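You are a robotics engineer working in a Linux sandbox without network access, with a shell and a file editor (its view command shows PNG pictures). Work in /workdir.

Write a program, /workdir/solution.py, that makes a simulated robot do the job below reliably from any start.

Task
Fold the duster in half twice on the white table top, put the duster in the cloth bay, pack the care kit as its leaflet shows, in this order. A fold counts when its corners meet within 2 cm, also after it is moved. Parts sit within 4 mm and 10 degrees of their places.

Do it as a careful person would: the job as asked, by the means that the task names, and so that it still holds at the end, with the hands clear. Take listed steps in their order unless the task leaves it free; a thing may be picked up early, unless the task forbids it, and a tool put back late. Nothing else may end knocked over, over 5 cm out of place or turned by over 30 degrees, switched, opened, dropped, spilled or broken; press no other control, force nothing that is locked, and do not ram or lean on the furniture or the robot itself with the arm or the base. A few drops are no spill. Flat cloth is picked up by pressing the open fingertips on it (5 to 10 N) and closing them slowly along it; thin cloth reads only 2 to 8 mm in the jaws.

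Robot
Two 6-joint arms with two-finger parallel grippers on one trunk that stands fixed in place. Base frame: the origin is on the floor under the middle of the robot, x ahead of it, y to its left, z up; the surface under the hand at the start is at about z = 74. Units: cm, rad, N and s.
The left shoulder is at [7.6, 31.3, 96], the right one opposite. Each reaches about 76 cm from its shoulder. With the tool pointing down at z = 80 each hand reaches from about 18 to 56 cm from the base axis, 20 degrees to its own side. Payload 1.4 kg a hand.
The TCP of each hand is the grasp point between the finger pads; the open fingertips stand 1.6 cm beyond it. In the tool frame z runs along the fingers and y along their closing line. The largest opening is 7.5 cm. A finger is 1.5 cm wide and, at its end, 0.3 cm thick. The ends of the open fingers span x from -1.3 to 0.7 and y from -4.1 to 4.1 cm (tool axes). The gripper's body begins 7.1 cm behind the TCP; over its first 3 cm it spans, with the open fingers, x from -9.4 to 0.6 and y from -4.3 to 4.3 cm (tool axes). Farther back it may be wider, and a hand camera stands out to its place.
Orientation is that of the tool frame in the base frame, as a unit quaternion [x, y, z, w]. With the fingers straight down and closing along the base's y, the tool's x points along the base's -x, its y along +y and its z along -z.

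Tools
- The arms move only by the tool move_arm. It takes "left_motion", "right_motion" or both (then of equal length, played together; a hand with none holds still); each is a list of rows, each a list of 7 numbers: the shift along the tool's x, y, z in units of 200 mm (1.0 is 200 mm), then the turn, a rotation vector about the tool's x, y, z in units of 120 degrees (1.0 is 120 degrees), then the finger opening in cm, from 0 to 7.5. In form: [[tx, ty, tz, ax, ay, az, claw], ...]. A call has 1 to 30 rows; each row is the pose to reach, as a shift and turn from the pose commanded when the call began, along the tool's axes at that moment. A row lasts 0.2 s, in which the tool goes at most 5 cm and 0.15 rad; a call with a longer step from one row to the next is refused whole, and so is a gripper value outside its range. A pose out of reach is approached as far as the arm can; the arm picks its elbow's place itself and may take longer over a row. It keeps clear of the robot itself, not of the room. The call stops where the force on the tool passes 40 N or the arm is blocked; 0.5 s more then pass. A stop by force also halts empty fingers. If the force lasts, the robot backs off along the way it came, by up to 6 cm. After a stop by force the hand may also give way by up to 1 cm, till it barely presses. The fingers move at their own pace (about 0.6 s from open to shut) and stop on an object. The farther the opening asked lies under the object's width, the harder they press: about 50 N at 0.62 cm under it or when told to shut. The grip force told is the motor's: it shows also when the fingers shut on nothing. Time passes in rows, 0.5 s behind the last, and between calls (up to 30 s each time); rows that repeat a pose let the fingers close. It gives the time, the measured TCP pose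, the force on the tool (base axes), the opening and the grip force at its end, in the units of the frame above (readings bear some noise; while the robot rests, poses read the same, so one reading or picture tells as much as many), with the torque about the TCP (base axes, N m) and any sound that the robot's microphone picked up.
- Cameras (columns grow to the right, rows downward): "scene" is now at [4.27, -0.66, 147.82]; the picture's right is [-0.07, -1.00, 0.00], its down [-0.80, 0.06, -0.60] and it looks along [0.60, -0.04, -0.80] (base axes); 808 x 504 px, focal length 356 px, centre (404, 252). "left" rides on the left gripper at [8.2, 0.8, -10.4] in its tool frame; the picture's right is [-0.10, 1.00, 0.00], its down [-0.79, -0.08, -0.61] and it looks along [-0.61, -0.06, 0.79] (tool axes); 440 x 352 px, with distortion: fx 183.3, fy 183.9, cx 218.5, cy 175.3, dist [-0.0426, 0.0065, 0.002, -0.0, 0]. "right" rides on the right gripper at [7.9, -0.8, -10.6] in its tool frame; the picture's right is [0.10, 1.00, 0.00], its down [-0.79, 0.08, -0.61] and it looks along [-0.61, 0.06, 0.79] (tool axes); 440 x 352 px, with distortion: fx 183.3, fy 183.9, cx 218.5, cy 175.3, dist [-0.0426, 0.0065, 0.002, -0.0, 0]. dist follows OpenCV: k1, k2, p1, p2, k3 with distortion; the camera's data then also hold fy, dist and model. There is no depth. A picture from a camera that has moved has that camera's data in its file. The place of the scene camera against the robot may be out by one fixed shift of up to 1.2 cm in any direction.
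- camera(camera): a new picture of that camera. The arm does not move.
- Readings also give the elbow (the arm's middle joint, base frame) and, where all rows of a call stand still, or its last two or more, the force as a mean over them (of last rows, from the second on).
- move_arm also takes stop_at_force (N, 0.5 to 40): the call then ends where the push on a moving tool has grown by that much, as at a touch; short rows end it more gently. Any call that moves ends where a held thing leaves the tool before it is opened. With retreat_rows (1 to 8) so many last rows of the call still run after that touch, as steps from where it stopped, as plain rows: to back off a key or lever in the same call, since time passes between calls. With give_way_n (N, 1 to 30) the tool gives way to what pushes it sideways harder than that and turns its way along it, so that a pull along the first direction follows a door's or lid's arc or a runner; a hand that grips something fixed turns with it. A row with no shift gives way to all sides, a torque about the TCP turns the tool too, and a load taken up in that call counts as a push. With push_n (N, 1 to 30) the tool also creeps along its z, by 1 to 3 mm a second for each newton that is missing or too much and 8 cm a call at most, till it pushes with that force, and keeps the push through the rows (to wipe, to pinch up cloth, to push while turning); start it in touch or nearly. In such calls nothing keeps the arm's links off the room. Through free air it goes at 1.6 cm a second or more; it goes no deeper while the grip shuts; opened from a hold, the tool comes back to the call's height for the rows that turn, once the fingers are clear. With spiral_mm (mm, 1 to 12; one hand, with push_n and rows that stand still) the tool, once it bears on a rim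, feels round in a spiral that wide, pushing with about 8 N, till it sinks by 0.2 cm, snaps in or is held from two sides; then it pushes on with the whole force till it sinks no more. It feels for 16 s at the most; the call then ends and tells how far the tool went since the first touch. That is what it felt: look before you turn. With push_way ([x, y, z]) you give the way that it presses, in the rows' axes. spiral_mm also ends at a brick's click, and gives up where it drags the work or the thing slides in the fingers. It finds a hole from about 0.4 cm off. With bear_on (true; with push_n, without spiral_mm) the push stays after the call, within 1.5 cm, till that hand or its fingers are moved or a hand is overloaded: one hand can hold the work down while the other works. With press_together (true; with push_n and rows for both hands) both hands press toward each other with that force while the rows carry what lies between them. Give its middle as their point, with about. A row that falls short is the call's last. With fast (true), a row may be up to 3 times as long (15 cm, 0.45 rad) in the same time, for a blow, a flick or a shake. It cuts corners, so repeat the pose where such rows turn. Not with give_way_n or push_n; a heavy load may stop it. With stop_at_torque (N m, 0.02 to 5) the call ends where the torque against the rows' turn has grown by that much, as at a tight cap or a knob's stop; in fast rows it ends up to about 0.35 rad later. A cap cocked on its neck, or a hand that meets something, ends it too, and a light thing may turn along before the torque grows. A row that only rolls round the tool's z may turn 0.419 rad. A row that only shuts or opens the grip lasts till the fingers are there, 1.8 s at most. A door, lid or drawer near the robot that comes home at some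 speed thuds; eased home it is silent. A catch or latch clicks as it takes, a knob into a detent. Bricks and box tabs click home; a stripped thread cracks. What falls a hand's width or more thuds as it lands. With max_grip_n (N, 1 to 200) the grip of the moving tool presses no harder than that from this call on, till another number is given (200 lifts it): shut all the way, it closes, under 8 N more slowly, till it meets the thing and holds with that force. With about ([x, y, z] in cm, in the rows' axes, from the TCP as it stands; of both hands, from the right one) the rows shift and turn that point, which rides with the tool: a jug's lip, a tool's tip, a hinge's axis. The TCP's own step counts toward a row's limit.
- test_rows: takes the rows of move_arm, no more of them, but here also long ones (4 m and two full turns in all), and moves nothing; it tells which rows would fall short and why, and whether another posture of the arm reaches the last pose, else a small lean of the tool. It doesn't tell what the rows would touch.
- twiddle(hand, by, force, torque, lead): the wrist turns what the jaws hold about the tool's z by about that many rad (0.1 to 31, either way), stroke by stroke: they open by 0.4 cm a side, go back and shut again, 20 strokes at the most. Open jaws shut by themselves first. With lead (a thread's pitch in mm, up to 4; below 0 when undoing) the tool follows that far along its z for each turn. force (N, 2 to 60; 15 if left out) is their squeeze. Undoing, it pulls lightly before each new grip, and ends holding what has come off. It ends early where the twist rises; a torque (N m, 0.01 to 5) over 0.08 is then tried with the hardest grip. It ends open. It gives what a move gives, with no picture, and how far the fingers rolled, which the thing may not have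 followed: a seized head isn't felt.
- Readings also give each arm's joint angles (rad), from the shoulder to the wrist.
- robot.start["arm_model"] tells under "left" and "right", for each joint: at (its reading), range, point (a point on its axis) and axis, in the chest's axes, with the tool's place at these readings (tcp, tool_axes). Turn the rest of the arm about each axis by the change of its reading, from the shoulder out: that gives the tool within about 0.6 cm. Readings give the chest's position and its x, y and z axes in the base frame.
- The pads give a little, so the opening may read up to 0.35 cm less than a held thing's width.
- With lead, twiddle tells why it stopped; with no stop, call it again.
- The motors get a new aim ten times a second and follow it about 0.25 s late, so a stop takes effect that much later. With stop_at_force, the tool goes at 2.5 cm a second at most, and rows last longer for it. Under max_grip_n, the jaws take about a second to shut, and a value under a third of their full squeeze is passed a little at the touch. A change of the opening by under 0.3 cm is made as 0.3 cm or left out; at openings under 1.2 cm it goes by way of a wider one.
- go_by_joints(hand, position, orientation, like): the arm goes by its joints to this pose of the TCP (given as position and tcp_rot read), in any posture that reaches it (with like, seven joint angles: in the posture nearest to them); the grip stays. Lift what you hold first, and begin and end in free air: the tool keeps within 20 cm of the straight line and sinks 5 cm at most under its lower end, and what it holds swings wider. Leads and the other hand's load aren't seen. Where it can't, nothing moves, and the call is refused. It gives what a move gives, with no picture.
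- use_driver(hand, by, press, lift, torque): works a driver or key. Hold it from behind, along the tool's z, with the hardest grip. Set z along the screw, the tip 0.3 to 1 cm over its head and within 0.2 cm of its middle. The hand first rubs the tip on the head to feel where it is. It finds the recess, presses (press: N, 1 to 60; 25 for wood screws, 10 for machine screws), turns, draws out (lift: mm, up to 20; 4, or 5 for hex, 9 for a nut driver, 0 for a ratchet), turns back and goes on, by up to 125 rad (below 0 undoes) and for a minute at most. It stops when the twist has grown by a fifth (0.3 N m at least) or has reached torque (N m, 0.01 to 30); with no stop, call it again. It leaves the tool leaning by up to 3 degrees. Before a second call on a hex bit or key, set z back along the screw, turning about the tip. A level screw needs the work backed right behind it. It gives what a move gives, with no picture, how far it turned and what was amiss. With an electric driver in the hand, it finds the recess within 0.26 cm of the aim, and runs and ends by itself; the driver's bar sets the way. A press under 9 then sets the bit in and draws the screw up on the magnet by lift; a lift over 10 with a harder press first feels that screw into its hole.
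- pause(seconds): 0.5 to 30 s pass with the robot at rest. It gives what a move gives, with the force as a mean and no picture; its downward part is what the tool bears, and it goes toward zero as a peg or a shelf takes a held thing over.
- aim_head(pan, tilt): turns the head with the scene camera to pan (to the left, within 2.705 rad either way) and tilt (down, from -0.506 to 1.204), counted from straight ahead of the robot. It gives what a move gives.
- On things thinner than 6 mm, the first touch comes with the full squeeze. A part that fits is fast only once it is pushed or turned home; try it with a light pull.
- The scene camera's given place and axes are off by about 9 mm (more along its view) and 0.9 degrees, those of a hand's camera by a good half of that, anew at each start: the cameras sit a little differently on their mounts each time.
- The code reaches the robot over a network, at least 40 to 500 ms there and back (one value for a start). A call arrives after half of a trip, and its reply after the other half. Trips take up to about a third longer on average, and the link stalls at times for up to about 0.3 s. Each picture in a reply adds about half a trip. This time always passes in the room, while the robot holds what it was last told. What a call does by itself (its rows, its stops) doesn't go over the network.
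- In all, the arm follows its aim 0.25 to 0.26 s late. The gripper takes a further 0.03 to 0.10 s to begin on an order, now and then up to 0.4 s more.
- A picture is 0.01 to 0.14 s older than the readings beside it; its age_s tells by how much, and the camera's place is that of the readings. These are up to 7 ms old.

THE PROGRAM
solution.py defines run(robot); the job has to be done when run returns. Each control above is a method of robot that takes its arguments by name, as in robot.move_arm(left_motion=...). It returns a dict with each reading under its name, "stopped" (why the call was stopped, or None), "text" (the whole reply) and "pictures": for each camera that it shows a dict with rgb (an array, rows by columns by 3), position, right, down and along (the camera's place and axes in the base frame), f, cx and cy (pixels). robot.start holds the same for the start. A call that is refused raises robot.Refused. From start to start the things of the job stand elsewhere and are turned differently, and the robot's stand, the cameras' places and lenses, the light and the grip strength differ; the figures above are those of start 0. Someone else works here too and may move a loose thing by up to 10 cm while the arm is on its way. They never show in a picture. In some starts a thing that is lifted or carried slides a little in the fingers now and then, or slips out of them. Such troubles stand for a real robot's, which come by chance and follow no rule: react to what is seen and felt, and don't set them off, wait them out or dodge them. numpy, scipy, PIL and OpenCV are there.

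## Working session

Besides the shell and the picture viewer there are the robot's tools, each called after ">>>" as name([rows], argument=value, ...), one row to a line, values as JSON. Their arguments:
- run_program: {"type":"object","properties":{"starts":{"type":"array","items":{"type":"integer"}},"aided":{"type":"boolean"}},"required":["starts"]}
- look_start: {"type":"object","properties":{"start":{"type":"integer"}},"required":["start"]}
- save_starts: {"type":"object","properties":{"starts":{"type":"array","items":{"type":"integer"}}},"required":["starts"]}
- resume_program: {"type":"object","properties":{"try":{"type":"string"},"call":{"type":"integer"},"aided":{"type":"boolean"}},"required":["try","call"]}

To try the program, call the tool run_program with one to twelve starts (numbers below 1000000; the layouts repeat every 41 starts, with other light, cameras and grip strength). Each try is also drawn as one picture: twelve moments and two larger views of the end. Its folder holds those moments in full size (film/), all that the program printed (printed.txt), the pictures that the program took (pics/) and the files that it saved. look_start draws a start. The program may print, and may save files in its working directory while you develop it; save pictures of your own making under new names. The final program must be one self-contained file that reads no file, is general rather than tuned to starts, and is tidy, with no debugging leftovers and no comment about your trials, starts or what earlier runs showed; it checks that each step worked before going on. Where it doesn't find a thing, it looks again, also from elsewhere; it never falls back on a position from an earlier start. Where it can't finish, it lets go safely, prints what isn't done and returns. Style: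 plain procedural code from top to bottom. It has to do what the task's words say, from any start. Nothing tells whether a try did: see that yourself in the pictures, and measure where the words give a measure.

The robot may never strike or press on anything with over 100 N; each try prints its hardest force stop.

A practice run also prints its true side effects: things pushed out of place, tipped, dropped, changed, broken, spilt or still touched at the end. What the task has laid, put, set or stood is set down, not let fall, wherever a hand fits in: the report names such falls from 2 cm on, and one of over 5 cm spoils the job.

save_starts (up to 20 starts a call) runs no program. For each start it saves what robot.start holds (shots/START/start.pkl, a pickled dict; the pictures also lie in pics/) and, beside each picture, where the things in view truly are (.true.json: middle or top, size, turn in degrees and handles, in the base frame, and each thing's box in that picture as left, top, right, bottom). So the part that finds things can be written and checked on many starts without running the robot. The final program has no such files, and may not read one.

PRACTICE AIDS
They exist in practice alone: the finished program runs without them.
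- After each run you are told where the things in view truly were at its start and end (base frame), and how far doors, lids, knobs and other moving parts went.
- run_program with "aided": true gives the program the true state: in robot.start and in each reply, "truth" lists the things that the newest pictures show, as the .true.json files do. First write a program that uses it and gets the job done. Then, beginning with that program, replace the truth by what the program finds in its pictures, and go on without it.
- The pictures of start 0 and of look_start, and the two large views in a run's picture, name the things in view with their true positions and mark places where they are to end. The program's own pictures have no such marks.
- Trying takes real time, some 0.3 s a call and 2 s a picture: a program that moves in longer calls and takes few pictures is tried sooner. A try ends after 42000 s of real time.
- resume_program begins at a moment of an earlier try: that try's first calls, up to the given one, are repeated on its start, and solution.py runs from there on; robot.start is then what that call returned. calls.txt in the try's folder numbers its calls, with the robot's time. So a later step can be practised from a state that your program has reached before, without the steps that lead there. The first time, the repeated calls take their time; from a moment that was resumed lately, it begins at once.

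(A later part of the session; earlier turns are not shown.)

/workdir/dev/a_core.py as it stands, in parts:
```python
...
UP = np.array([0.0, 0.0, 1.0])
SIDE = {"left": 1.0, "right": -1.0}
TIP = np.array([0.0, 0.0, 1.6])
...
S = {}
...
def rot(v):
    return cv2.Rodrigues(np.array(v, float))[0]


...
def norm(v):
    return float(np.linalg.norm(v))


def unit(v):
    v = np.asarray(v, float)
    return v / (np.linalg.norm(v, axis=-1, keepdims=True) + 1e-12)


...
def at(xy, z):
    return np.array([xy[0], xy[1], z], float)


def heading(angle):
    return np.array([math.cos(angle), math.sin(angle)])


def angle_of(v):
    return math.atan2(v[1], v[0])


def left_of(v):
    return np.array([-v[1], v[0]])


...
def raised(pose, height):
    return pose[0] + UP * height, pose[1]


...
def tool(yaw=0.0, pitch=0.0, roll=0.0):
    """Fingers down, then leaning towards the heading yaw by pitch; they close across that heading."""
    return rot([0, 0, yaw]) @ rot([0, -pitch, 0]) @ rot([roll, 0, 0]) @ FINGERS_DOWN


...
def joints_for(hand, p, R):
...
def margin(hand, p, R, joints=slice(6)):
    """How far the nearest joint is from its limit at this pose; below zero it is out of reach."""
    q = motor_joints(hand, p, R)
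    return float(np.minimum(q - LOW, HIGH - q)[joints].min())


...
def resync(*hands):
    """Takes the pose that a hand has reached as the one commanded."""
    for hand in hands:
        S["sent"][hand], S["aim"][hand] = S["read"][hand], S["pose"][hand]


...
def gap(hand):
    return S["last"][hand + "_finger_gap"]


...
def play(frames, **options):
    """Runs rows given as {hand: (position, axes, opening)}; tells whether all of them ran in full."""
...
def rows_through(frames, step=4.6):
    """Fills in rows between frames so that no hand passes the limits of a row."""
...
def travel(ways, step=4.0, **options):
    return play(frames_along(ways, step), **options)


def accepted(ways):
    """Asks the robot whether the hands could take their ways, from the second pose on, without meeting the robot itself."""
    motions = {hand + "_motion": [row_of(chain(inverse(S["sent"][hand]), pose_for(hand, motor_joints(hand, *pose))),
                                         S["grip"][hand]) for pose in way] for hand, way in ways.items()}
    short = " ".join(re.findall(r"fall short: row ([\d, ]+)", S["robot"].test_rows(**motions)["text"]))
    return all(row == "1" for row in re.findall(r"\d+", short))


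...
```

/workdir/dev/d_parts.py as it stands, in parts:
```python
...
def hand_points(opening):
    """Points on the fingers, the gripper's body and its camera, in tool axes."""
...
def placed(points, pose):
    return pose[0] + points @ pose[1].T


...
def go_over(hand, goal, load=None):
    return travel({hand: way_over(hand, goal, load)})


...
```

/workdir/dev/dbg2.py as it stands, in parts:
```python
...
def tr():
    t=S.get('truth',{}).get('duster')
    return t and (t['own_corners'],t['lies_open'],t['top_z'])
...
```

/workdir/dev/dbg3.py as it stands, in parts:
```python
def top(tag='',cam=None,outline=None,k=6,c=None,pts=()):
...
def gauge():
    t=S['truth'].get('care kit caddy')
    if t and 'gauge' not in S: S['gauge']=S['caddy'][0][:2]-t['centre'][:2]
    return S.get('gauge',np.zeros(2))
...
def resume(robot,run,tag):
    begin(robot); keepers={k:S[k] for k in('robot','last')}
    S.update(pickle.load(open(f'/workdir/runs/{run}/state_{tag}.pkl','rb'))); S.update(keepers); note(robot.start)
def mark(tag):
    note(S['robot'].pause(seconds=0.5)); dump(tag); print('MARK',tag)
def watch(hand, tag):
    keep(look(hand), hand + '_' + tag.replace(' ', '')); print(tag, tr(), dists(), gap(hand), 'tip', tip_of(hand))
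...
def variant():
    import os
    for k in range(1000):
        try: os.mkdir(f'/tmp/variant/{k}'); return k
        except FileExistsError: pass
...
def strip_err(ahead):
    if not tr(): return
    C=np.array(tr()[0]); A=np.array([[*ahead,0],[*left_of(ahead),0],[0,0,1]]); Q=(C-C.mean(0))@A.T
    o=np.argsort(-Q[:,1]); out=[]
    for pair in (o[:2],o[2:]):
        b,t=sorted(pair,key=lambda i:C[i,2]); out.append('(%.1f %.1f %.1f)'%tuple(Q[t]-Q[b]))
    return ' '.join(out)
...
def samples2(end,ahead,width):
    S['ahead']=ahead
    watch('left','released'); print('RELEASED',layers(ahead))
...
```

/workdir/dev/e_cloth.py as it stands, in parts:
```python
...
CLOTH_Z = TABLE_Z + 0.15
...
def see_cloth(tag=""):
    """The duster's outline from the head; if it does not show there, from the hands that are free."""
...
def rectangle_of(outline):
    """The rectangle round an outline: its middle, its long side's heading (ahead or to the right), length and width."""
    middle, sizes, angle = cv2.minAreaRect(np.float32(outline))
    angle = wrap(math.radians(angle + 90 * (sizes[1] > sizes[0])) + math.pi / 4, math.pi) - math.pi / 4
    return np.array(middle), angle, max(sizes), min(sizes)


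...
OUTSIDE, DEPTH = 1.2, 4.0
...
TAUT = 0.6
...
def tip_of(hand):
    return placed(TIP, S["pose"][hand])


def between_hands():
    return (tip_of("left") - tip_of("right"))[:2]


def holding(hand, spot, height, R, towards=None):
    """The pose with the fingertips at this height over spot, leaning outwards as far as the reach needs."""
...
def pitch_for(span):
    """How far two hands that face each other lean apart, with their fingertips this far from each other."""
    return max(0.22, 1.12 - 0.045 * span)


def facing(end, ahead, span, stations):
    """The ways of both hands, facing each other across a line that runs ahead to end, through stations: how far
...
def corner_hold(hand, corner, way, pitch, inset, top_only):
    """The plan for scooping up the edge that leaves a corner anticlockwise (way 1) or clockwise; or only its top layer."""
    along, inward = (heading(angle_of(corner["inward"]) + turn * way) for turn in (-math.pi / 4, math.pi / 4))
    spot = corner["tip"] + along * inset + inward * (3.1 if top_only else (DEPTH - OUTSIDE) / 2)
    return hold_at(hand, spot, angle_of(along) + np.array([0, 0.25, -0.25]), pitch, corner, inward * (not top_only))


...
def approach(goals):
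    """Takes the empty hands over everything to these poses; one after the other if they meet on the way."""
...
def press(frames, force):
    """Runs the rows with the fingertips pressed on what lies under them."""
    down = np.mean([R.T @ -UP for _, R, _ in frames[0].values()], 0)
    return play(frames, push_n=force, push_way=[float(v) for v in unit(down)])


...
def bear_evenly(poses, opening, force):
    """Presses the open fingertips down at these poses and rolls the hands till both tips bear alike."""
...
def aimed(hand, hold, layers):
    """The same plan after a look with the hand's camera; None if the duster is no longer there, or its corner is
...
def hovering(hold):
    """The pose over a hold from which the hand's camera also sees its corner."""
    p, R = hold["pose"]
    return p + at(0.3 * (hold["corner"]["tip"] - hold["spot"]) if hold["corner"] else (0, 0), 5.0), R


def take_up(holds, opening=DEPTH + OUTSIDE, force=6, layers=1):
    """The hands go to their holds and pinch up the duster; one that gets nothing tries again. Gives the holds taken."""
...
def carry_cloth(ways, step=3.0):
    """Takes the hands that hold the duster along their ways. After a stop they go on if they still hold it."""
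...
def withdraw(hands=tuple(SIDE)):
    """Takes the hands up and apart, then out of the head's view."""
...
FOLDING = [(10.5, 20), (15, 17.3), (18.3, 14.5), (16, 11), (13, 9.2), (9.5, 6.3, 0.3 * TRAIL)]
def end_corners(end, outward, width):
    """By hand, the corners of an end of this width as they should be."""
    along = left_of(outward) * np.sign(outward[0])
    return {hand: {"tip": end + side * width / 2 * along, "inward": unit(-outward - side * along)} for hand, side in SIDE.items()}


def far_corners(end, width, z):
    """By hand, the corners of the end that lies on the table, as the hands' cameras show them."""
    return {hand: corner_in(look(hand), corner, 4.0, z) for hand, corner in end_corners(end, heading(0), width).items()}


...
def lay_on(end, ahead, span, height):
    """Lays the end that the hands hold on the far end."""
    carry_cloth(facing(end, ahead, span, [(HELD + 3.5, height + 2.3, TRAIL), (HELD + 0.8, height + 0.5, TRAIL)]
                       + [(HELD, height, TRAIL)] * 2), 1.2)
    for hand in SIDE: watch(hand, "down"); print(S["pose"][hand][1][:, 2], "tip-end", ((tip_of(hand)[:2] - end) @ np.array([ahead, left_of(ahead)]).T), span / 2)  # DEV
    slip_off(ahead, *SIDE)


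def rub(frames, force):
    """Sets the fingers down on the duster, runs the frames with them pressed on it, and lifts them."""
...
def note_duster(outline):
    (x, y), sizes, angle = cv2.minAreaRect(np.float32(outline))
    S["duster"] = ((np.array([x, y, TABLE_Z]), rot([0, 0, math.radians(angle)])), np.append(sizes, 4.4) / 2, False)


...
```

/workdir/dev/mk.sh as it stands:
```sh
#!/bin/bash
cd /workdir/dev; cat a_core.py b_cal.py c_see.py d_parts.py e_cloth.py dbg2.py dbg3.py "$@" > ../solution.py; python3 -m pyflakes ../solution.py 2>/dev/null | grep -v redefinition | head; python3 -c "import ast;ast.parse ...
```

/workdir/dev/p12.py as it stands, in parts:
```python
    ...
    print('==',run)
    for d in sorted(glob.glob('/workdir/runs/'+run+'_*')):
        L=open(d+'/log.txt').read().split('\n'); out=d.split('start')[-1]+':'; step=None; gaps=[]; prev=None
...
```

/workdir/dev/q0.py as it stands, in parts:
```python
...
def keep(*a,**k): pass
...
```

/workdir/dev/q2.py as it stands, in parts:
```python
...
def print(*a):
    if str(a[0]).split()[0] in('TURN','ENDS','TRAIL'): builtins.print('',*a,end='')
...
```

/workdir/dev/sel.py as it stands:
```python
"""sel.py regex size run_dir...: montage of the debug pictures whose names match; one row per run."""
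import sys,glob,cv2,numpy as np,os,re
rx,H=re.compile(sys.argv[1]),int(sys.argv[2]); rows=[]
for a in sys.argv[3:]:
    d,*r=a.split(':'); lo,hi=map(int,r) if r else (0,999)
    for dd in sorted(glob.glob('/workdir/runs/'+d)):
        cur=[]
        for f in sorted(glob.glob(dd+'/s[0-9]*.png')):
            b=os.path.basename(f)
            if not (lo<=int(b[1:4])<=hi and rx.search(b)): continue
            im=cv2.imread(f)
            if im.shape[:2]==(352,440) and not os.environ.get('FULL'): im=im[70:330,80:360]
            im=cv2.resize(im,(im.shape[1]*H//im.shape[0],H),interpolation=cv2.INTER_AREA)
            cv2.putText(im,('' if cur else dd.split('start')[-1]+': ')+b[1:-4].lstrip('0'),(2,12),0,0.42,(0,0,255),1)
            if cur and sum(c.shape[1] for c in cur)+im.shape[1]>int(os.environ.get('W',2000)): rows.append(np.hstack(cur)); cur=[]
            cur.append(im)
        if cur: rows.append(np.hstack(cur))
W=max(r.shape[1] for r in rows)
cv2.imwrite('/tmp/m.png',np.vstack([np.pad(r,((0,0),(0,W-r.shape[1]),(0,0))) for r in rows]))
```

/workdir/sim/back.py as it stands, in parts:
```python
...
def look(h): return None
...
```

```bash
cd /workdir/runs; grep -hE "VARIANT|JAW|CLOSING|RELEASED|   got |PLAY" 08[789]*/log.txt | cut -c1-180; cd ../dev;  W=1800 python3 sel.py 'closing|got|lifted|released|ridge2' 230 087* 088* 089*
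```

```text
 509.3 VARIANT {'seq': 0, 'W': 5.2, 'out': 1.2, 'share': 0, 'bias': 0.0}
 535.7 CLOSING 3.1 [[-1.8, 1.1, 1.4], [-1.8, 1.0, 1.4]] [0.0, -0.6, 7.2] [-0.1, -0.09, 0.0]
 537.9 CLOSING 1.82 [[-0.8, 0.1, 1.5], [-0.6, -0.3, 1.5]] [0.9, 0.4, 9.5] [-0.05, -0.07, 0.03]
 539.8 CLOSING 0.82 [[-0.2, 0.0, 1.5], [-0.4, 0.1, 1.3]] [0.4, -0.4, 9.7] [-0.04, -0.02, 0.03]
 540.9 CLOSING 0.26 [[0.0, 0.1, 1.5], [0.0, 0.3, 1.4]] [0.6, 0.5, 10.9] [-0.07, -0.07, 0.0]
 540.9    got [ 0.51 -0.54 -0.06]
 540.9    got [0.77 0.58 0.15]
 542.8 JAW [[-0.2, 0.1, 1.2], [-0.2, 0.2, 1.2]] 0.23 0.2
 544.4 JAW [[-0.3, 0.1, 1.2], [-0.3, 0.1, 1.1]]
 552.0 JAW [[-0.4, 0.2, 1.3], [-0.4, 0.2, 1.2]] span 10.538521136590697
 559.1 RELEASED (0.4 -0.0 0.8) (-0.7 -3.3 1.3) (-1.0 -3.2 2.8) max 4.0
 509.3 VARIANT {'seq': 0, 'W': 5.2, 'out': 1.2, 'share': 1, 'bias': 0.06}
 534.7 CLOSING 3.17 [[-1.7, 1.4, 1.6], [-1.4, 0.6, 2.0]] [-2.4, 1.0, 8.8] [-0.07, 0.01, 0.01]
 536.1 CLOSING 1.91 [[-1.0, 1.7, 1.1], [-1.2, -0.5, 2.0]] [-3.5, 2.4, 8.2] [0.0, 0.09, 0.02]
 538.0 CLOSING 0.79 [[-0.6, 1.8, 1.1], [-0.3, -1.4, 1.8]] [-1.5, 0.5, 6.7] [-0.03, 0.05, 0.01]
 539.2 CLOSING 0.17 [[-1.1, 1.7, 1.0], [-0.2, -1.6, 1.6]] [-1.4, -1.1, 8.1] [0.01, 0.0, 0.0]
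 539.2    got [ 3.25 -1.66  0.03]
 539.2    got [ 3.73 -0.6   0.12]
 540.6 JAW [[-3.7, 0.2, -0.3], [-0.3, -1.6, 1.6]] 0.17 0.2
 542.2 JAW [[-6.1, 1.2, -4.2], [-0.2, -1.7, 1.6]]
 549.6 JAW [[-6.1, 2.6, -6.1], [-0.4, -1.4, 1.6]] span 9.89302416416906
 556.9 RELEASED (-0.6 0.4 0.6) (-9.0 -6.1 0.8) (0.6 -2.6 0.2) max 10.8
 509.3 VARIANT {'seq': 1, 'W': 7.0, 'out': 0.7, 'share': 0, 'bias': 0.085}
 535.4    got [0.76 0.77 0.15]
 545.9 CLOSING 4.98 [[-1.6, 2.0, 2.0], [-1.6, 1.6, 1.8]] [-1.8, 1.6, 8.4] [0.01, 0.26, -0.01]
 547.3 CLOSING 3.86 [[-1.9, 2.0, 1.9], [-2.0, 1.4, 1.5]] [-2.8, 3.2, 10.6] [0.0, 0.28, -0.01]
 548.9 CLOSING 2.57 [[-2.1, 2.2, 1.5], [-2.0, 1.5, 0.9]] [-3.9, 0.9, 7.0] [-0.04, 0.17, -0.03]
 550.6    PLAY stopped in row 4 (left hand): the held thing left the tool; the commanded pose is now the measured one []
 550.6 CLOSING 0.86 [[-0.2, 2.3, 1.1], [-0.6, -0.1, 0.5]] [0.5, -0.1, -0.8] [-0.04, -0.01, 0.0]
 550.6    got [ 1.99 -0.1   0.1 ]
 552.0 JAW [[-1.8, 3.3, 0.0], [-0.3, -0.1, 0.5]] 0.17 0.26
 553.6 JAW [[-6.1, 2.1, -1.3], [-0.3, -0.2, 0.4]]
 561.2 JAW [[-1.5, 4.3, -3.0], [-0.4, -0.1, 0.4]] span 8.126170565529302
 568.6 RELEASED (0.9 -0.6 0.1) (-6.0 -1.8 0.4) (2.3 -1.7 1.5) max 8.4
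```

View /tmp/m.png

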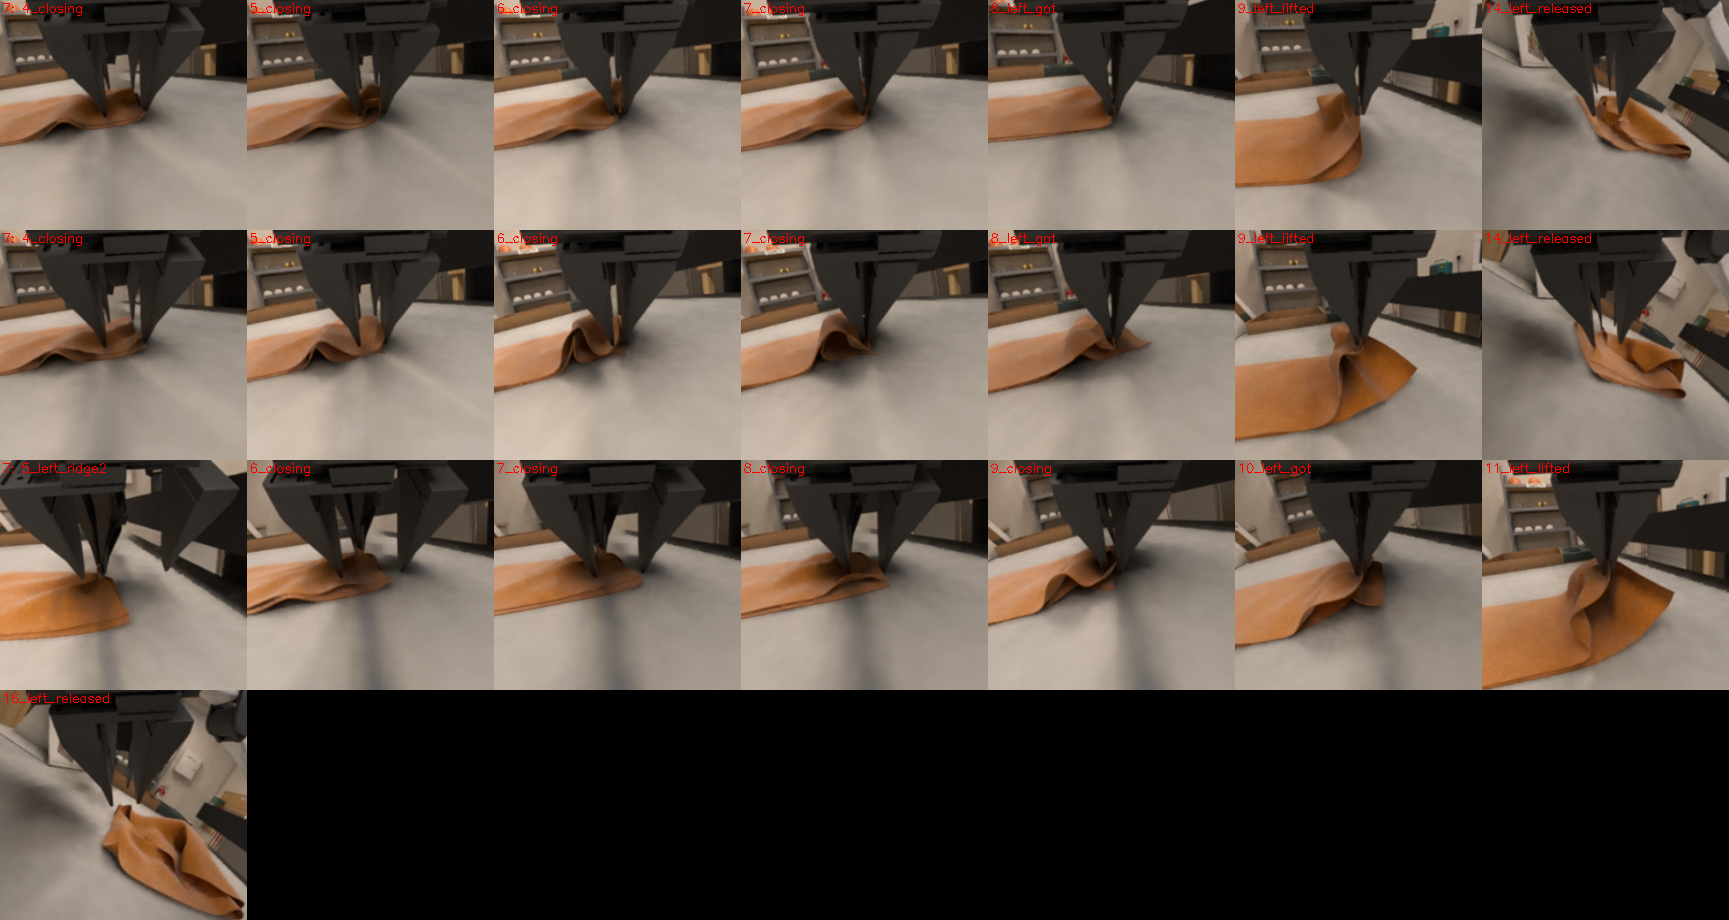

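```bash
cd /workdir/dev; cat > zz.py <<'EOF'
"""zz.py run regex [x0 y0 x1 y1 k cols]: zoomed crops of hand pictures"""
import sys,glob,cv2,numpy as np,os,re
a=sys.argv; x0,y0,x1,y1,k,cols=[int(v) for v in a[3:9]] if len(a)>3 else (140,150,300,290,3,4)
ims=[]
for d in a[1].split(','):
  for f in sorted(glob.glob('/workdir/runs/'+d+'*/s[0-9]*.png')):
    b=os.path.basename(f)
    if re.search(a[2],b):
        im=cv2.imread(f)
        if im.shape[:2]!=(352,440): continue
        im=cv2.resize(im[y0:y1,x0:x1],None,fx=k,fy=k,interpolation=cv2.INTER_CUBIC)
        im=np.uint8(255*(im/255.)**0.7)
        cv2.putText(im,f.split('/')[-2].replace('_start','/')+' '+b[1:-4].lstrip('0'),(2,14),0,0.5,(0,0,255),1); ims.append(im)
ims+=[ims[0]*0]*(-len(ims)%cols)
cv2.imwrite('/tmp/m.png',np.vstack([np.hstack(ims[i:i+cols]) for i in range(0,len(ims),cols)]))
EOF
python3 zz.py 087 'closing|lifted|down|released' 140 140 300 280 3 4; grep -E "down|tip-end|released" ../runs/087*/log.txt | cut -c1-250; tail -22 ../runs/087*/calls.txt | cut -c1-100
```

```text
 555.5 down ([[41.6, 2.3, 75.7], [43.5, 3.2, 74.6], [43.1, 3.2, 74.6], [41.5, 2.2, 75.7]], 0.25, 77.2) [2.4, 0.4, 2.2, 0.1, 2.1, 2.5] 0.2 tip [41.19  1.57 75.15]
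 555.5 [-0.45 -0.62 -0.64] tip-end [-2.57  5.22] 5.269260568295349
 555.5 down ([[41.6, 2.3, 75.7], [43.5, 3.2, 74.6], [43.1, 3.2, 74.6], [41.5, 2.2, 75.7]], 0.25, 77.2) [2.4, 0.4, 2.2, 0.1, 2.1, 2.5] 0.2 tip [39.77 -9.17 74.74]
 555.5 [-0.52  0.6  -0.61] tip-end [-4.27 -5.48] 5.269260568295349
 559.1 released ([[42.8, -0.9, 75.3], [43.8, 2.4, 74.8], [43.4, 2.4, 74.8], [42.5, -0.8, 76.8]], 0.26, 77.7) [3.5, 0.4, 3.9, 1.5, 3.4, 4.0] 1.98 tip [45.22  3.59 77.86]
446 532.9 s move_arm
447 535.7 s move_arm
448 535.8 s camera
449 537.9 s move_arm
450 538.0 s camera
451 539.8 s move_arm
452 539.8 s camera
453 540.9 s move_arm
454 541.0 s camera
455 542.8 s move_arm
456 542.9 s camera
457 544.4 s move_arm
458 544.5 s camera
459 546.0 s move_arm
460 552.0 s move_arm
461 552.1 s camera
462 552.5 s camera
463 555.5 s move_arm
464 555.6 s camera
465 555.8 s camera
466 559.1 s move_arm
467 559.2 s camera
```

View /tmp/m.png

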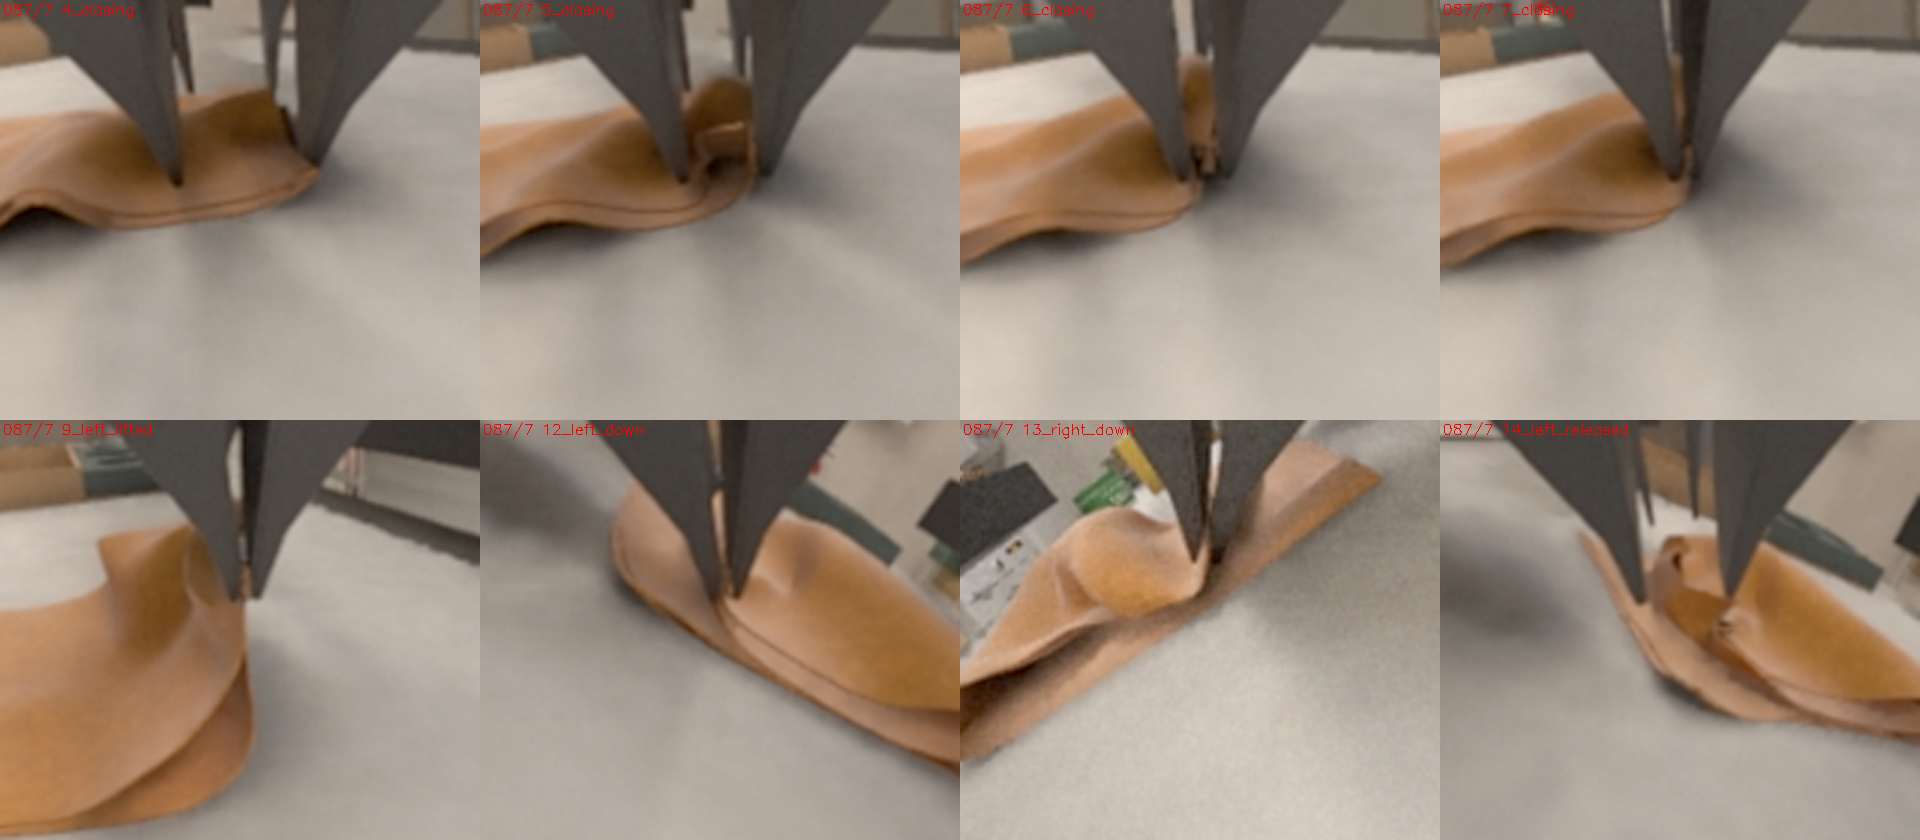

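```bash
cd /workdir/dev; cat > n2.py <<'EOF'

def in_jaw(hand):
    C = np.array(tr()[0]); C[:, :2] += gauge(); p, R = S['pose'][hand]
    out = R[:, 1] * np.sign(R[0, 1])
    A = np.array([out, R[:, 0], -R[:, 2]])
    return [((C[i] - tip_of(hand)) @ A.T).round(1).tolist() for i in S['layers'][2:]]

def scoop2(holds, opening, force, share=0.0, bias=0.0, lift=4.0, step=0.35, wiggle=0.0):
    poses = {hand: hold["pose"] for hand, hold in holds.items()}
    play(rows_through([{hand: (*raised(pose, up), opening) for hand, pose in poses.items()} for up in (3.0, 1.2, 0.8)], 3.0))
    behind = {hand: np.clip(S["aim"][hand][0] - S["pose"][hand][0], -0.8, 0.8) for hand in poses}
    play([{hand: (p + behind[hand] * [1, 1, 0.5] + UP * 0.5, R, opening) for hand, (p, R) in poses.items()}] * 2)
    bear_evenly(poses, opening, force)
    for hand in poses: keep(look(hand), 'closing' + hand)
    print('CLOSING', gap('left'), in_jaw('left'), [tip_of(hand) - placed(TIP, poses[hand]) for hand in poses])
    openings = [opening] + list(np.arange(opening - step, 0.5, -step)) + [0, 0]
    frames = [{} for _ in openings]
    for hand in poses:
        p, R = S['aim'][hand]; inward = holds[hand]['inward']
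        inner = R[:, 1] * np.sign(R[:2, 1] @ inward) / 2 * share
        R2 = rot(at(-left_of(inward) * bias, 0)) @ R
        for k, now in enumerate(openings):
            frames[k][hand] = (p + R @ TIP - R2 @ TIP + inner * (opening - now) - UP * 0.04 * (k + 1), R2, float(now))
    cut = sum(o > 1.5 for o in openings)
    for part in (frames[:cut], frames[cut:]):
        press(part, force)
        for hand in poses: keep(look(hand), 'closing' + hand)
        print('CLOSING', gap('left'), gap('right'), in_jaw('left'), [tip_of(hand) - placed(TIP, poses[hand]) for hand in poses])
    play(rows_through([{hand: (*raised(S["aim"][hand], lift), 0) for hand in poses}] * 2, 2.0))
    resync(*poses)

VARIANTS = [dict(depth=3.0, out=1.0, share=0, inset=2.1), dict(depth=2.4, out=1.0, share=0, inset=2.1), dict(depth=3.0, out=1.0, share=0, inset=3.0)]
def run(robot):
    global DEPTH, OUTSIDE
    t = round(robot.start['time'], 1)
    run_, tag = {509.3: ('082_start7', 'strip35'), 510.5: ('082_start1', 'strip36'), 750.0: ('082_start4', 'strip52')}[t]
    resume(robot, run_, tag)
    V = VARIANTS[variant() % len(VARIANTS)]; print('VARIANT', V); DEPTH, OUTSIDE = V['depth'], V['out']
    outline = see_cloth('loop'); note_duster(outline)
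    middle, angle, length, width = rectangle_of(outline)
    corners = end_corners(middle - heading(angle) * length / 2, -heading(angle), width)
    pitch = pitch_for(width - V['inset'] - 2.1)
    holds = {hand: corner_hold(hand, corners[hand], SIDE[hand], pitch, V['inset'] if hand == 'left' else 2.1, False) for hand in SIDE}
    S['grip'].update(left=DEPTH + OUTSIDE, right=DEPTH + OUTSIDE)
    approach({hand: hovering(hold) for hand, hold in holds.items()})
    holds = {hand: aimed(hand, holds[hand], 2) for hand in holds}
    scoop2(holds, DEPTH + OUTSIDE, 6, V['share'], V.get('bias', 0), lift=2.5)
    span, here = norm(between_hands()) + TAUT / 2, (tip_of("left") + tip_of("right"))[:2] / 2
    travel(facing(here, heading(angle), span, [(-3.5, 6)]), 2.0)
    watch('left', 'lifted'); watch('right', 'lifted'); print('JAW', in_jaw('left'), gap('left'), gap('right'))
    if not all(map(has_cloth, SIDE)) or min(c[2] for c in in_jaw('left')) < -1.5:
        return
    end = np.array([max(43.0, S["table"][0] - 18), S["zone"][1]])
    carry_cloth(facing(here, heading(angle), span, [(-4, 13)]), 2.0)
    carry_cloth(facing(end, heading(0), span, [(7, 21)] + FOLDING), 1.5)
    far = far_corners(end, width, CLOTH_Z + 0.2)
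    ahead = -left_of(unit(far["left"]["tip"] - far["right"]["tip"]))
    end = far["left"]["tip"] - left_of(ahead) * (span / 2 + V['inset'] - 0.7) + 1.2 * ahead
    lay_on(end, ahead, span, 1.3)
    S["folds"], S["open corner"] = 2, angle_of(ahead) + math.pi / 4
    samples2(end, ahead, width)
EOF
rm -rf /tmp/variant; mkdir -p /tmp/variant; ./mk.sh n2.py
```

```text
(no output)
```

>>> resume_program(try="082_start7", call=430, aided=true)

```text
start 7: the program ran to its end; ended at 566 s after 37 calls; force stops 0; side effects: none; picture: runs/090_start7/film.png
truly, at the start (base frame, cm): duster middle [38.2, -7.2, 76.0], its own corners [[35.4, -12.6, 74.1], [43.7, -16.1, 74.1], [33.9, -11.5, 77.5], [33.6, 4.1, 74.1]], 21% lying open; white table top top [46.0, -7.0, 74.0], turned -90.0 degrees; cloth bay top [39.5, -39.5, 74.4], turned -90.0 degrees; worktop oil bottle middle [22.2, 23.3, 79.6], turned 63.0 degrees; green beeswax tin middle [23.9, 35.4, 76.3], turned 66.0 degrees; touch up pot middle [40.4, 30.3, 76.9], turned -177.0 degrees; cork block middle [49.1, 24.3, 77.7], turned 154.0 degrees; brown filler stick middle [41.5, 24.4, 77.0], turned 149.0 degrees; white filler stick middle [53.2, 8.3, 77.0], turned -5.0 degrees; black filler stick middle [36.1, 15.5, 77.0], turned 90.0 degrees; yellow filler stick middle [22.9, 12.4, 77.0], turned -117.0 degrees; care kit caddy middle [33.1, -39.5, 75.7], turned -90.0 degrees; care kit leaflet middle [66.0, -35.8, 87.3], turned -98.0 degrees
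truly, at the end (base frame, cm): duster middle [40.3, -2.5, 74.4], its own corners [[42.9, 5.4, 74.7], [44.7, 6.0, 74.4], [43.9, 5.9, 74.3], [45.3, 6.0, 74.3]], 27% lying open; white table top top [46.0, -7.0, 74.0], turned -90.0 degrees; cloth bay top [42.8, -47.4, 74.4], turned -93.0 degrees; worktop oil bottle middle [35.8, 39.2, 79.6], turned 126.0 degrees; green beeswax tin middle [23.9, 35.4, 76.3], turned 66.0 degrees; touch up pot middle [40.4, 30.3, 76.9], turned -177.0 degrees; cork block middle [51.1, 28.6, 75.3], turned 156.0 degrees; brown filler stick middle [41.5, 24.4, 77.0], turned 149.0 degrees; white filler stick middle [45.7, 37.2, 77.0], turned -79.0 degrees; black filler stick middle [27.8, 45.4, 77.0], turned 126.0 degrees; yellow filler stick middle [31.9, 27.1, 77.0], turned -95.0 degrees; care kit leaflet middle [66.0, -35.8, 87.3], turned -98.0 degrees; care kit caddy middle [36.4, -47.1, 75.7], turned -93.0 degrees
```

>>> resume_program(try="082_start7", call=430, aided=true)

```text
start 7: the program ran to its end; ended at 540 s after 28 calls; force stops 0; side effects: ck cloth is still touched; picture: runs/091_start7/film.png
truly, at the start (base frame, cm): duster middle [38.2, -7.2, 76.0], its own corners [[35.4, -12.6, 74.1], [43.7, -16.1, 74.1], [33.9, -11.5, 77.5], [33.6, 4.1, 74.1]], 21% lying open; white table top top [46.0, -7.0, 74.0], turned -90.0 degrees; cloth bay top [39.5, -39.5, 74.4], turned -90.0 degrees; worktop oil bottle middle [22.2, 23.3, 79.6], turned 63.0 degrees; green beeswax tin middle [23.9, 35.4, 76.3], turned 66.0 degrees; touch up pot middle [40.4, 30.3, 76.9], turned -177.0 degrees; cork block middle [49.1, 24.3, 77.7], turned 154.0 degrees; brown filler stick middle [41.5, 24.4, 77.0], turned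 149.0 degrees; white filler stick middle [53.2, 8.3, 77.0], turned -5.0 degrees; black filler stick middle [36.1, 15.5, 77.0], turned 90.0 degrees; yellow filler stick middle [22.9, 12.4, 77.0], turned -117.0 degrees; care kit caddy middle [33.1, -39.5, 75.7], turned -90.0 degrees; care kit leaflet middle [66.0, -35.8, 87.3], turned -98.0 degrees
truly, at the end (base frame, cm): duster middle [42.0, -4.3, 74.7], its own corners [[30.1, 6.0, 75.0], [57.3, -3.0, 74.8], [56.9, -2.8, 74.7], [34.3, 3.7, 81.0]], 47% lying open; white table top top [46.0, -7.0, 74.0], turned -90.0 degrees; worktop oil bottle middle [35.8, 39.2, 79.6], turned 126.0 degrees; green beeswax tin middle [23.9, 35.4, 76.3], turned 66.0 degrees; touch up pot middle [40.4, 30.3, 76.9], turned -177.0 degrees; cork block middle [51.1, 28.6, 75.3], turned 156.0 degrees; brown filler stick middle [41.5, 24.4, 77.0], turned 149.0 degrees; white filler stick middle [45.7, 37.2, 77.0], turned -79.0 degrees; black filler stick middle [27.8, 45.4, 77.0], turned 126.0 degrees; yellow filler stick middle [31.9, 27.1, 77.0], turned -95.0 degrees; care kit caddy middle [36.4, -47.1, 75.7], turned -93.0 degrees; care kit leaflet middle [66.0, -35.8, 87.3], turned -98.0 degrees
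```

>>> resume_program(try="082_start7", call=430, aided=true)

```text
start 7: the program ran to its end; ended at 555 s after 28 calls; force stops 0; side effects: ck cloth is still touched; picture: runs/092_start7/film.png
truly, at the start (base frame, cm): duster middle [38.2, -7.2, 76.0], its own corners [[35.4, -12.6, 74.1], [43.7, -16.1, 74.1], [33.9, -11.5, 77.5], [33.6, 4.1, 74.1]], 21% lying open; white table top top [46.0, -7.0, 74.0], turned -90.0 degrees; cloth bay top [39.5, -39.5, 74.4], turned -90.0 degrees; worktop oil bottle middle [22.2, 23.3, 79.6], turned 63.0 degrees; green beeswax tin middle [23.9, 35.4, 76.3], turned 66.0 degrees; touch up pot middle [40.4, 30.3, 76.9], turned -177.0 degrees; cork block middle [49.1, 24.3, 77.7], turned 154.0 degrees; brown filler stick middle [41.5, 24.4, 77.0], turned 149.0 degrees; white filler stick middle [53.2, 8.3, 77.0], turned -5.0 degrees; black filler stick middle [36.1, 15.5, 77.0], turned 90.0 degrees; yellow filler stick middle [22.9, 12.4, 77.0], turned -117.0 degrees; care kit caddy middle [33.1, -39.5, 75.7], turned -90.0 degrees; care kit leaflet middle [66.0, -35.8, 87.3], turned -98.0 degrees
truly, at the end (base frame, cm): duster middle [42.6, -4.1, 74.5], its own corners [[30.8, 6.6, 74.9], [57.8, -2.2, 74.8], [57.4, -2.0, 74.7], [34.6, 5.2, 80.5]], 49% lying open; white table top top [46.0, -7.0, 74.0], turned -90.0 degrees; worktop oil bottle middle [35.8, 39.2, 79.6], turned 126.0 degrees; green beeswax tin middle [23.9, 35.4, 76.3], turned 66.0 degrees; touch up pot middle [40.4, 30.3, 76.9], turned -177.0 degrees; cork block middle [51.1, 28.6, 75.3], turned 156.0 degrees; brown filler stick middle [41.5, 24.4, 77.0], turned 149.0 degrees; white filler stick middle [45.7, 37.2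, 77.0], turned -79.0 degrees; black filler stick middle [27.8, 45.4, 77.0], turned 126.0 degrees; yellow filler stick middle [31.9, 27.1, 77.0], turned -95.0 degrees; care kit caddy middle [36.4, -47.1, 75.7], turned -93.0 degrees; care kit leaflet middle [66.0, -35.8, 87.3], turned -98.0 degrees
```

```bash
cd /workdir/runs; grep -hE "VARIANT|JAW|CLOSING|RELEASED|PLAY" 09[012]*/log.txt | sed 's/array//g' | cut -c1-180; cd ../dev;  python3 zz.py 090,091,092 'closingleft|lifted|left_released' 130 140 310 290 2 5
```

```text
 509.3 VARIANT {'depth': 3.0, 'out': 1.0, 'share': 0, 'inset': 2.1}
 532.7 CLOSING 3.99 [[-0.5, 0.8, 1.6], [-0.2, 0.3, 1.7]] [([ 0.02, -0.13, -0.02]), ([0.28, 0.36, 0.14])]
 540.9 CLOSING 1.52 1.42 [[-0.8, 0.4, 1.7], [-0.5, -1.3, 1.7]] [([ 0.47, -0.23, -0.  ]), ([0.47, 0.32, 0.17])]
 547.7 CLOSING 0.23 0.17 [[-0.2, 0.8, 1.9], [-0.1, -1.6, 1.4]] [([ 0.68, -0.42,  0.03]), ([0.44, 0.5 , 0.19])]
 550.6 JAW [[-0.3, 0.7, 1.9], [-0.3, -1.7, 1.2]] 0.2 0.17
 566.0 RELEASED (0.8 0.0 0.4) (-1.0 -0.4 0.7) (1.4 -0.0 0.3) max 2.5
 509.3 VARIANT {'depth': 2.4, 'out': 1.0, 'share': 0, 'inset': 2.1}
 532.7 CLOSING 3.4 [[-0.5, 1.6, 0.8], [-0.4, 1.1, 1.0]] [([ 0.01, -0.07, -0.01]), ([0.23, 0.33, 0.16])]
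 535.1 CLOSING 1.55 1.58 [[-1.1, 1.5, 0.8], [-0.9, 0.8, 1.2]] [([ 0.44, -0.25,  0.01]), ([0.42, 0.28, 0.18])]
 536.5    PLAY stopped in row 2 (left hand): the held thing left the tool; the commanded pose is now the measured one []
 536.5 CLOSING 0.82 0.89 [[-0.6, 1.7, 0.7], [-0.4, 0.0, 1.1]] [([ 0.39, -0.58,  0.22]), ([0.71, 0.94, 0.6 ])]
 539.5 JAW [[-5.1, 4.3, -3.0], [-0.3, -0.1, 1.0]] 0.13 0.13
 509.3 VARIANT {'depth': 3.0, 'out': 1.0, 'share': 0, 'inset': 3.0}
 532.7 CLOSING 3.99 [[-0.5, 1.5, 2.0], [-0.3, 1.5, 2.0]] [([ 0.09, -0.08, -0.02]), ([0.28, 0.32, 0.16])]
 545.2    PLAY stopped in row 8 (right hand): the held thing left the tool; the commanded pose is now the measured one []
 545.2 CLOSING 1.45 1.42 [[-1.2, 1.4, 2.3], [-0.9, 1.4, 2.2]] [([ 0.43, -0.61,  0.23]), ([0.7 , 0.81, 0.59])]
 551.8 CLOSING 0.17 0.0 [[-2.1, 1.1, 2.0], [-0.2, 1.3, 2.4]] [([ 0.96, -0.91,  0.29]), ([1.48, 1.81, 0.27])]
 554.9 JAW [[-4.3, 5.1, -2.0], [-0.3, 1.4, 2.3]] 0.17 0.0
```

View /tmp/m.png

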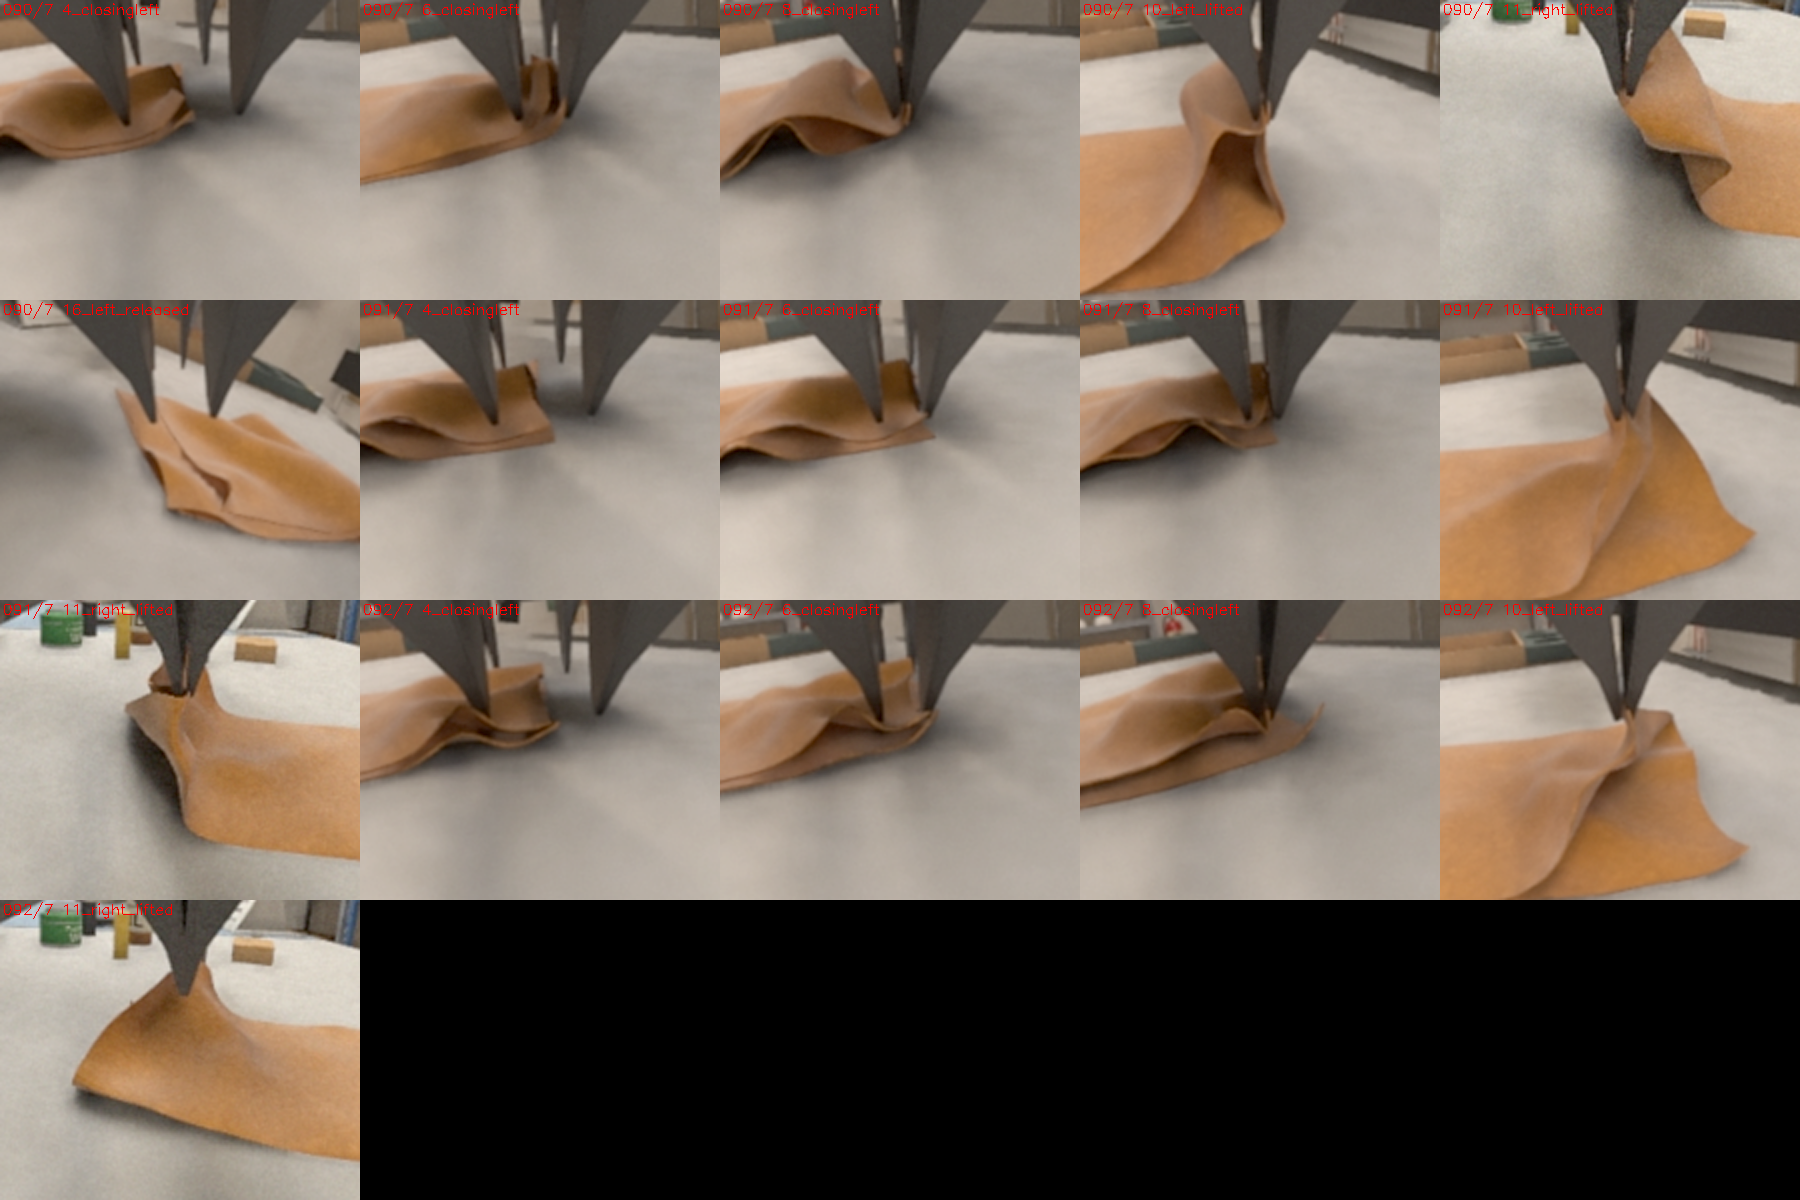

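```bash
cd /workdir/dev
cat > n3.py <<'EOF'

def ramp(hand, spot, height, ahead, roll, pitch, opening):
    R = rot(at(-left_of(ahead) * roll, 0)) @ tool(angle_of(-SIDE[hand] * left_of(ahead)), pitch)
    lower = -R[:, 1] * np.sign(R[2, 1]) * opening / 2
    return at(spot, S['felt table'][hand] + height) - R @ TIP - lower, R

def move_strip(outline, goal, last):
    middle, first, _, _ = rectangle_of(outline)
    frames = []
    for share in np.linspace(0, 1, 12):
        angle, centre = first + (last - first) * share, middle + share * (goal - middle)
        frames.append({hand: (*holding(hand, centre - side * 9 * heading(angle), 0.5, rot([-0.3 * side * math.cos(angle), 0, 0])
                                       @ tool(angle + 0.455 - 0.925 * side)), 0) for hand, side in SIDE.items()})
    rub(frames, 4)

def run(robot):
    resume(robot, '082_start7', 'strip35')
    for roll, pitch in ((0.8, 0.0), (0.8, 0.3), (0.8, 0.6), (1.0, 0.3), (0.6, 0.3)):
        for a in (0, -0.35):
            row = []
            for x in (26, 29, 32, 35, 38, 41):
                pose = ramp('left', [x, 2], 0.3, heading(a), roll, pitch, 5)
                low = placed(hand_points(5), pose)[:, 2].min() - 74
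                row.append('%d:%.2f%s' % (x, margin('left', *pose), 'ok' if accepted({'left': [(pose[0] + [10, 0, 8], pose[1]), (pose[0] + [0, 0, 3], pose[1]), pose]}) else 'X'))
            print('REACH', roll, pitch, a, row, 'low %.1f' % low, joints_for('left', *pose))
    outline = see_cloth('loop'); note_duster(outline)
    move_strip(outline, np.array([50.0, -2.0]), -0.2)
    withdraw(); outline = see_cloth('loop'); note_duster(outline)
    print('STRIP', strip_err(heading(rectangle_of(outline)[1] + math.pi / 2)), rectangle_of(outline))
    middle, angle, length, width = rectangle_of(outline)
    corners = end_corners(middle - heading(angle) * length / 2, -heading(angle), width)
    mark('moved')
    S['share'] = 0
    hold = corner_hold('right', corners['right'], -1, 0.45, 1.6, False)
    take_up({'right': hold}, layers=2)
    here, ahead = tip_of('right')[:2], heading(angle)
    S['grip']['left'] = 6
    go_over('left', ramp('left', here + 13 * left_of(ahead) - 4 * ahead, 3, ahead, 0.7, 0.3, 6))
    for h, trail in ((4, 0), (4, 0.6), (7, 0.6), (9, 0.6)):
        travel({'right': [facing(here + left_of(ahead) * 7, ahead, 14, [(0, h, trail)])['right'][0]]}, 1.5)
        watch('left', 'h%d' % h); top('h%d' % h)
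EOF
./mk.sh n3.py
```

```text
(no output)
```

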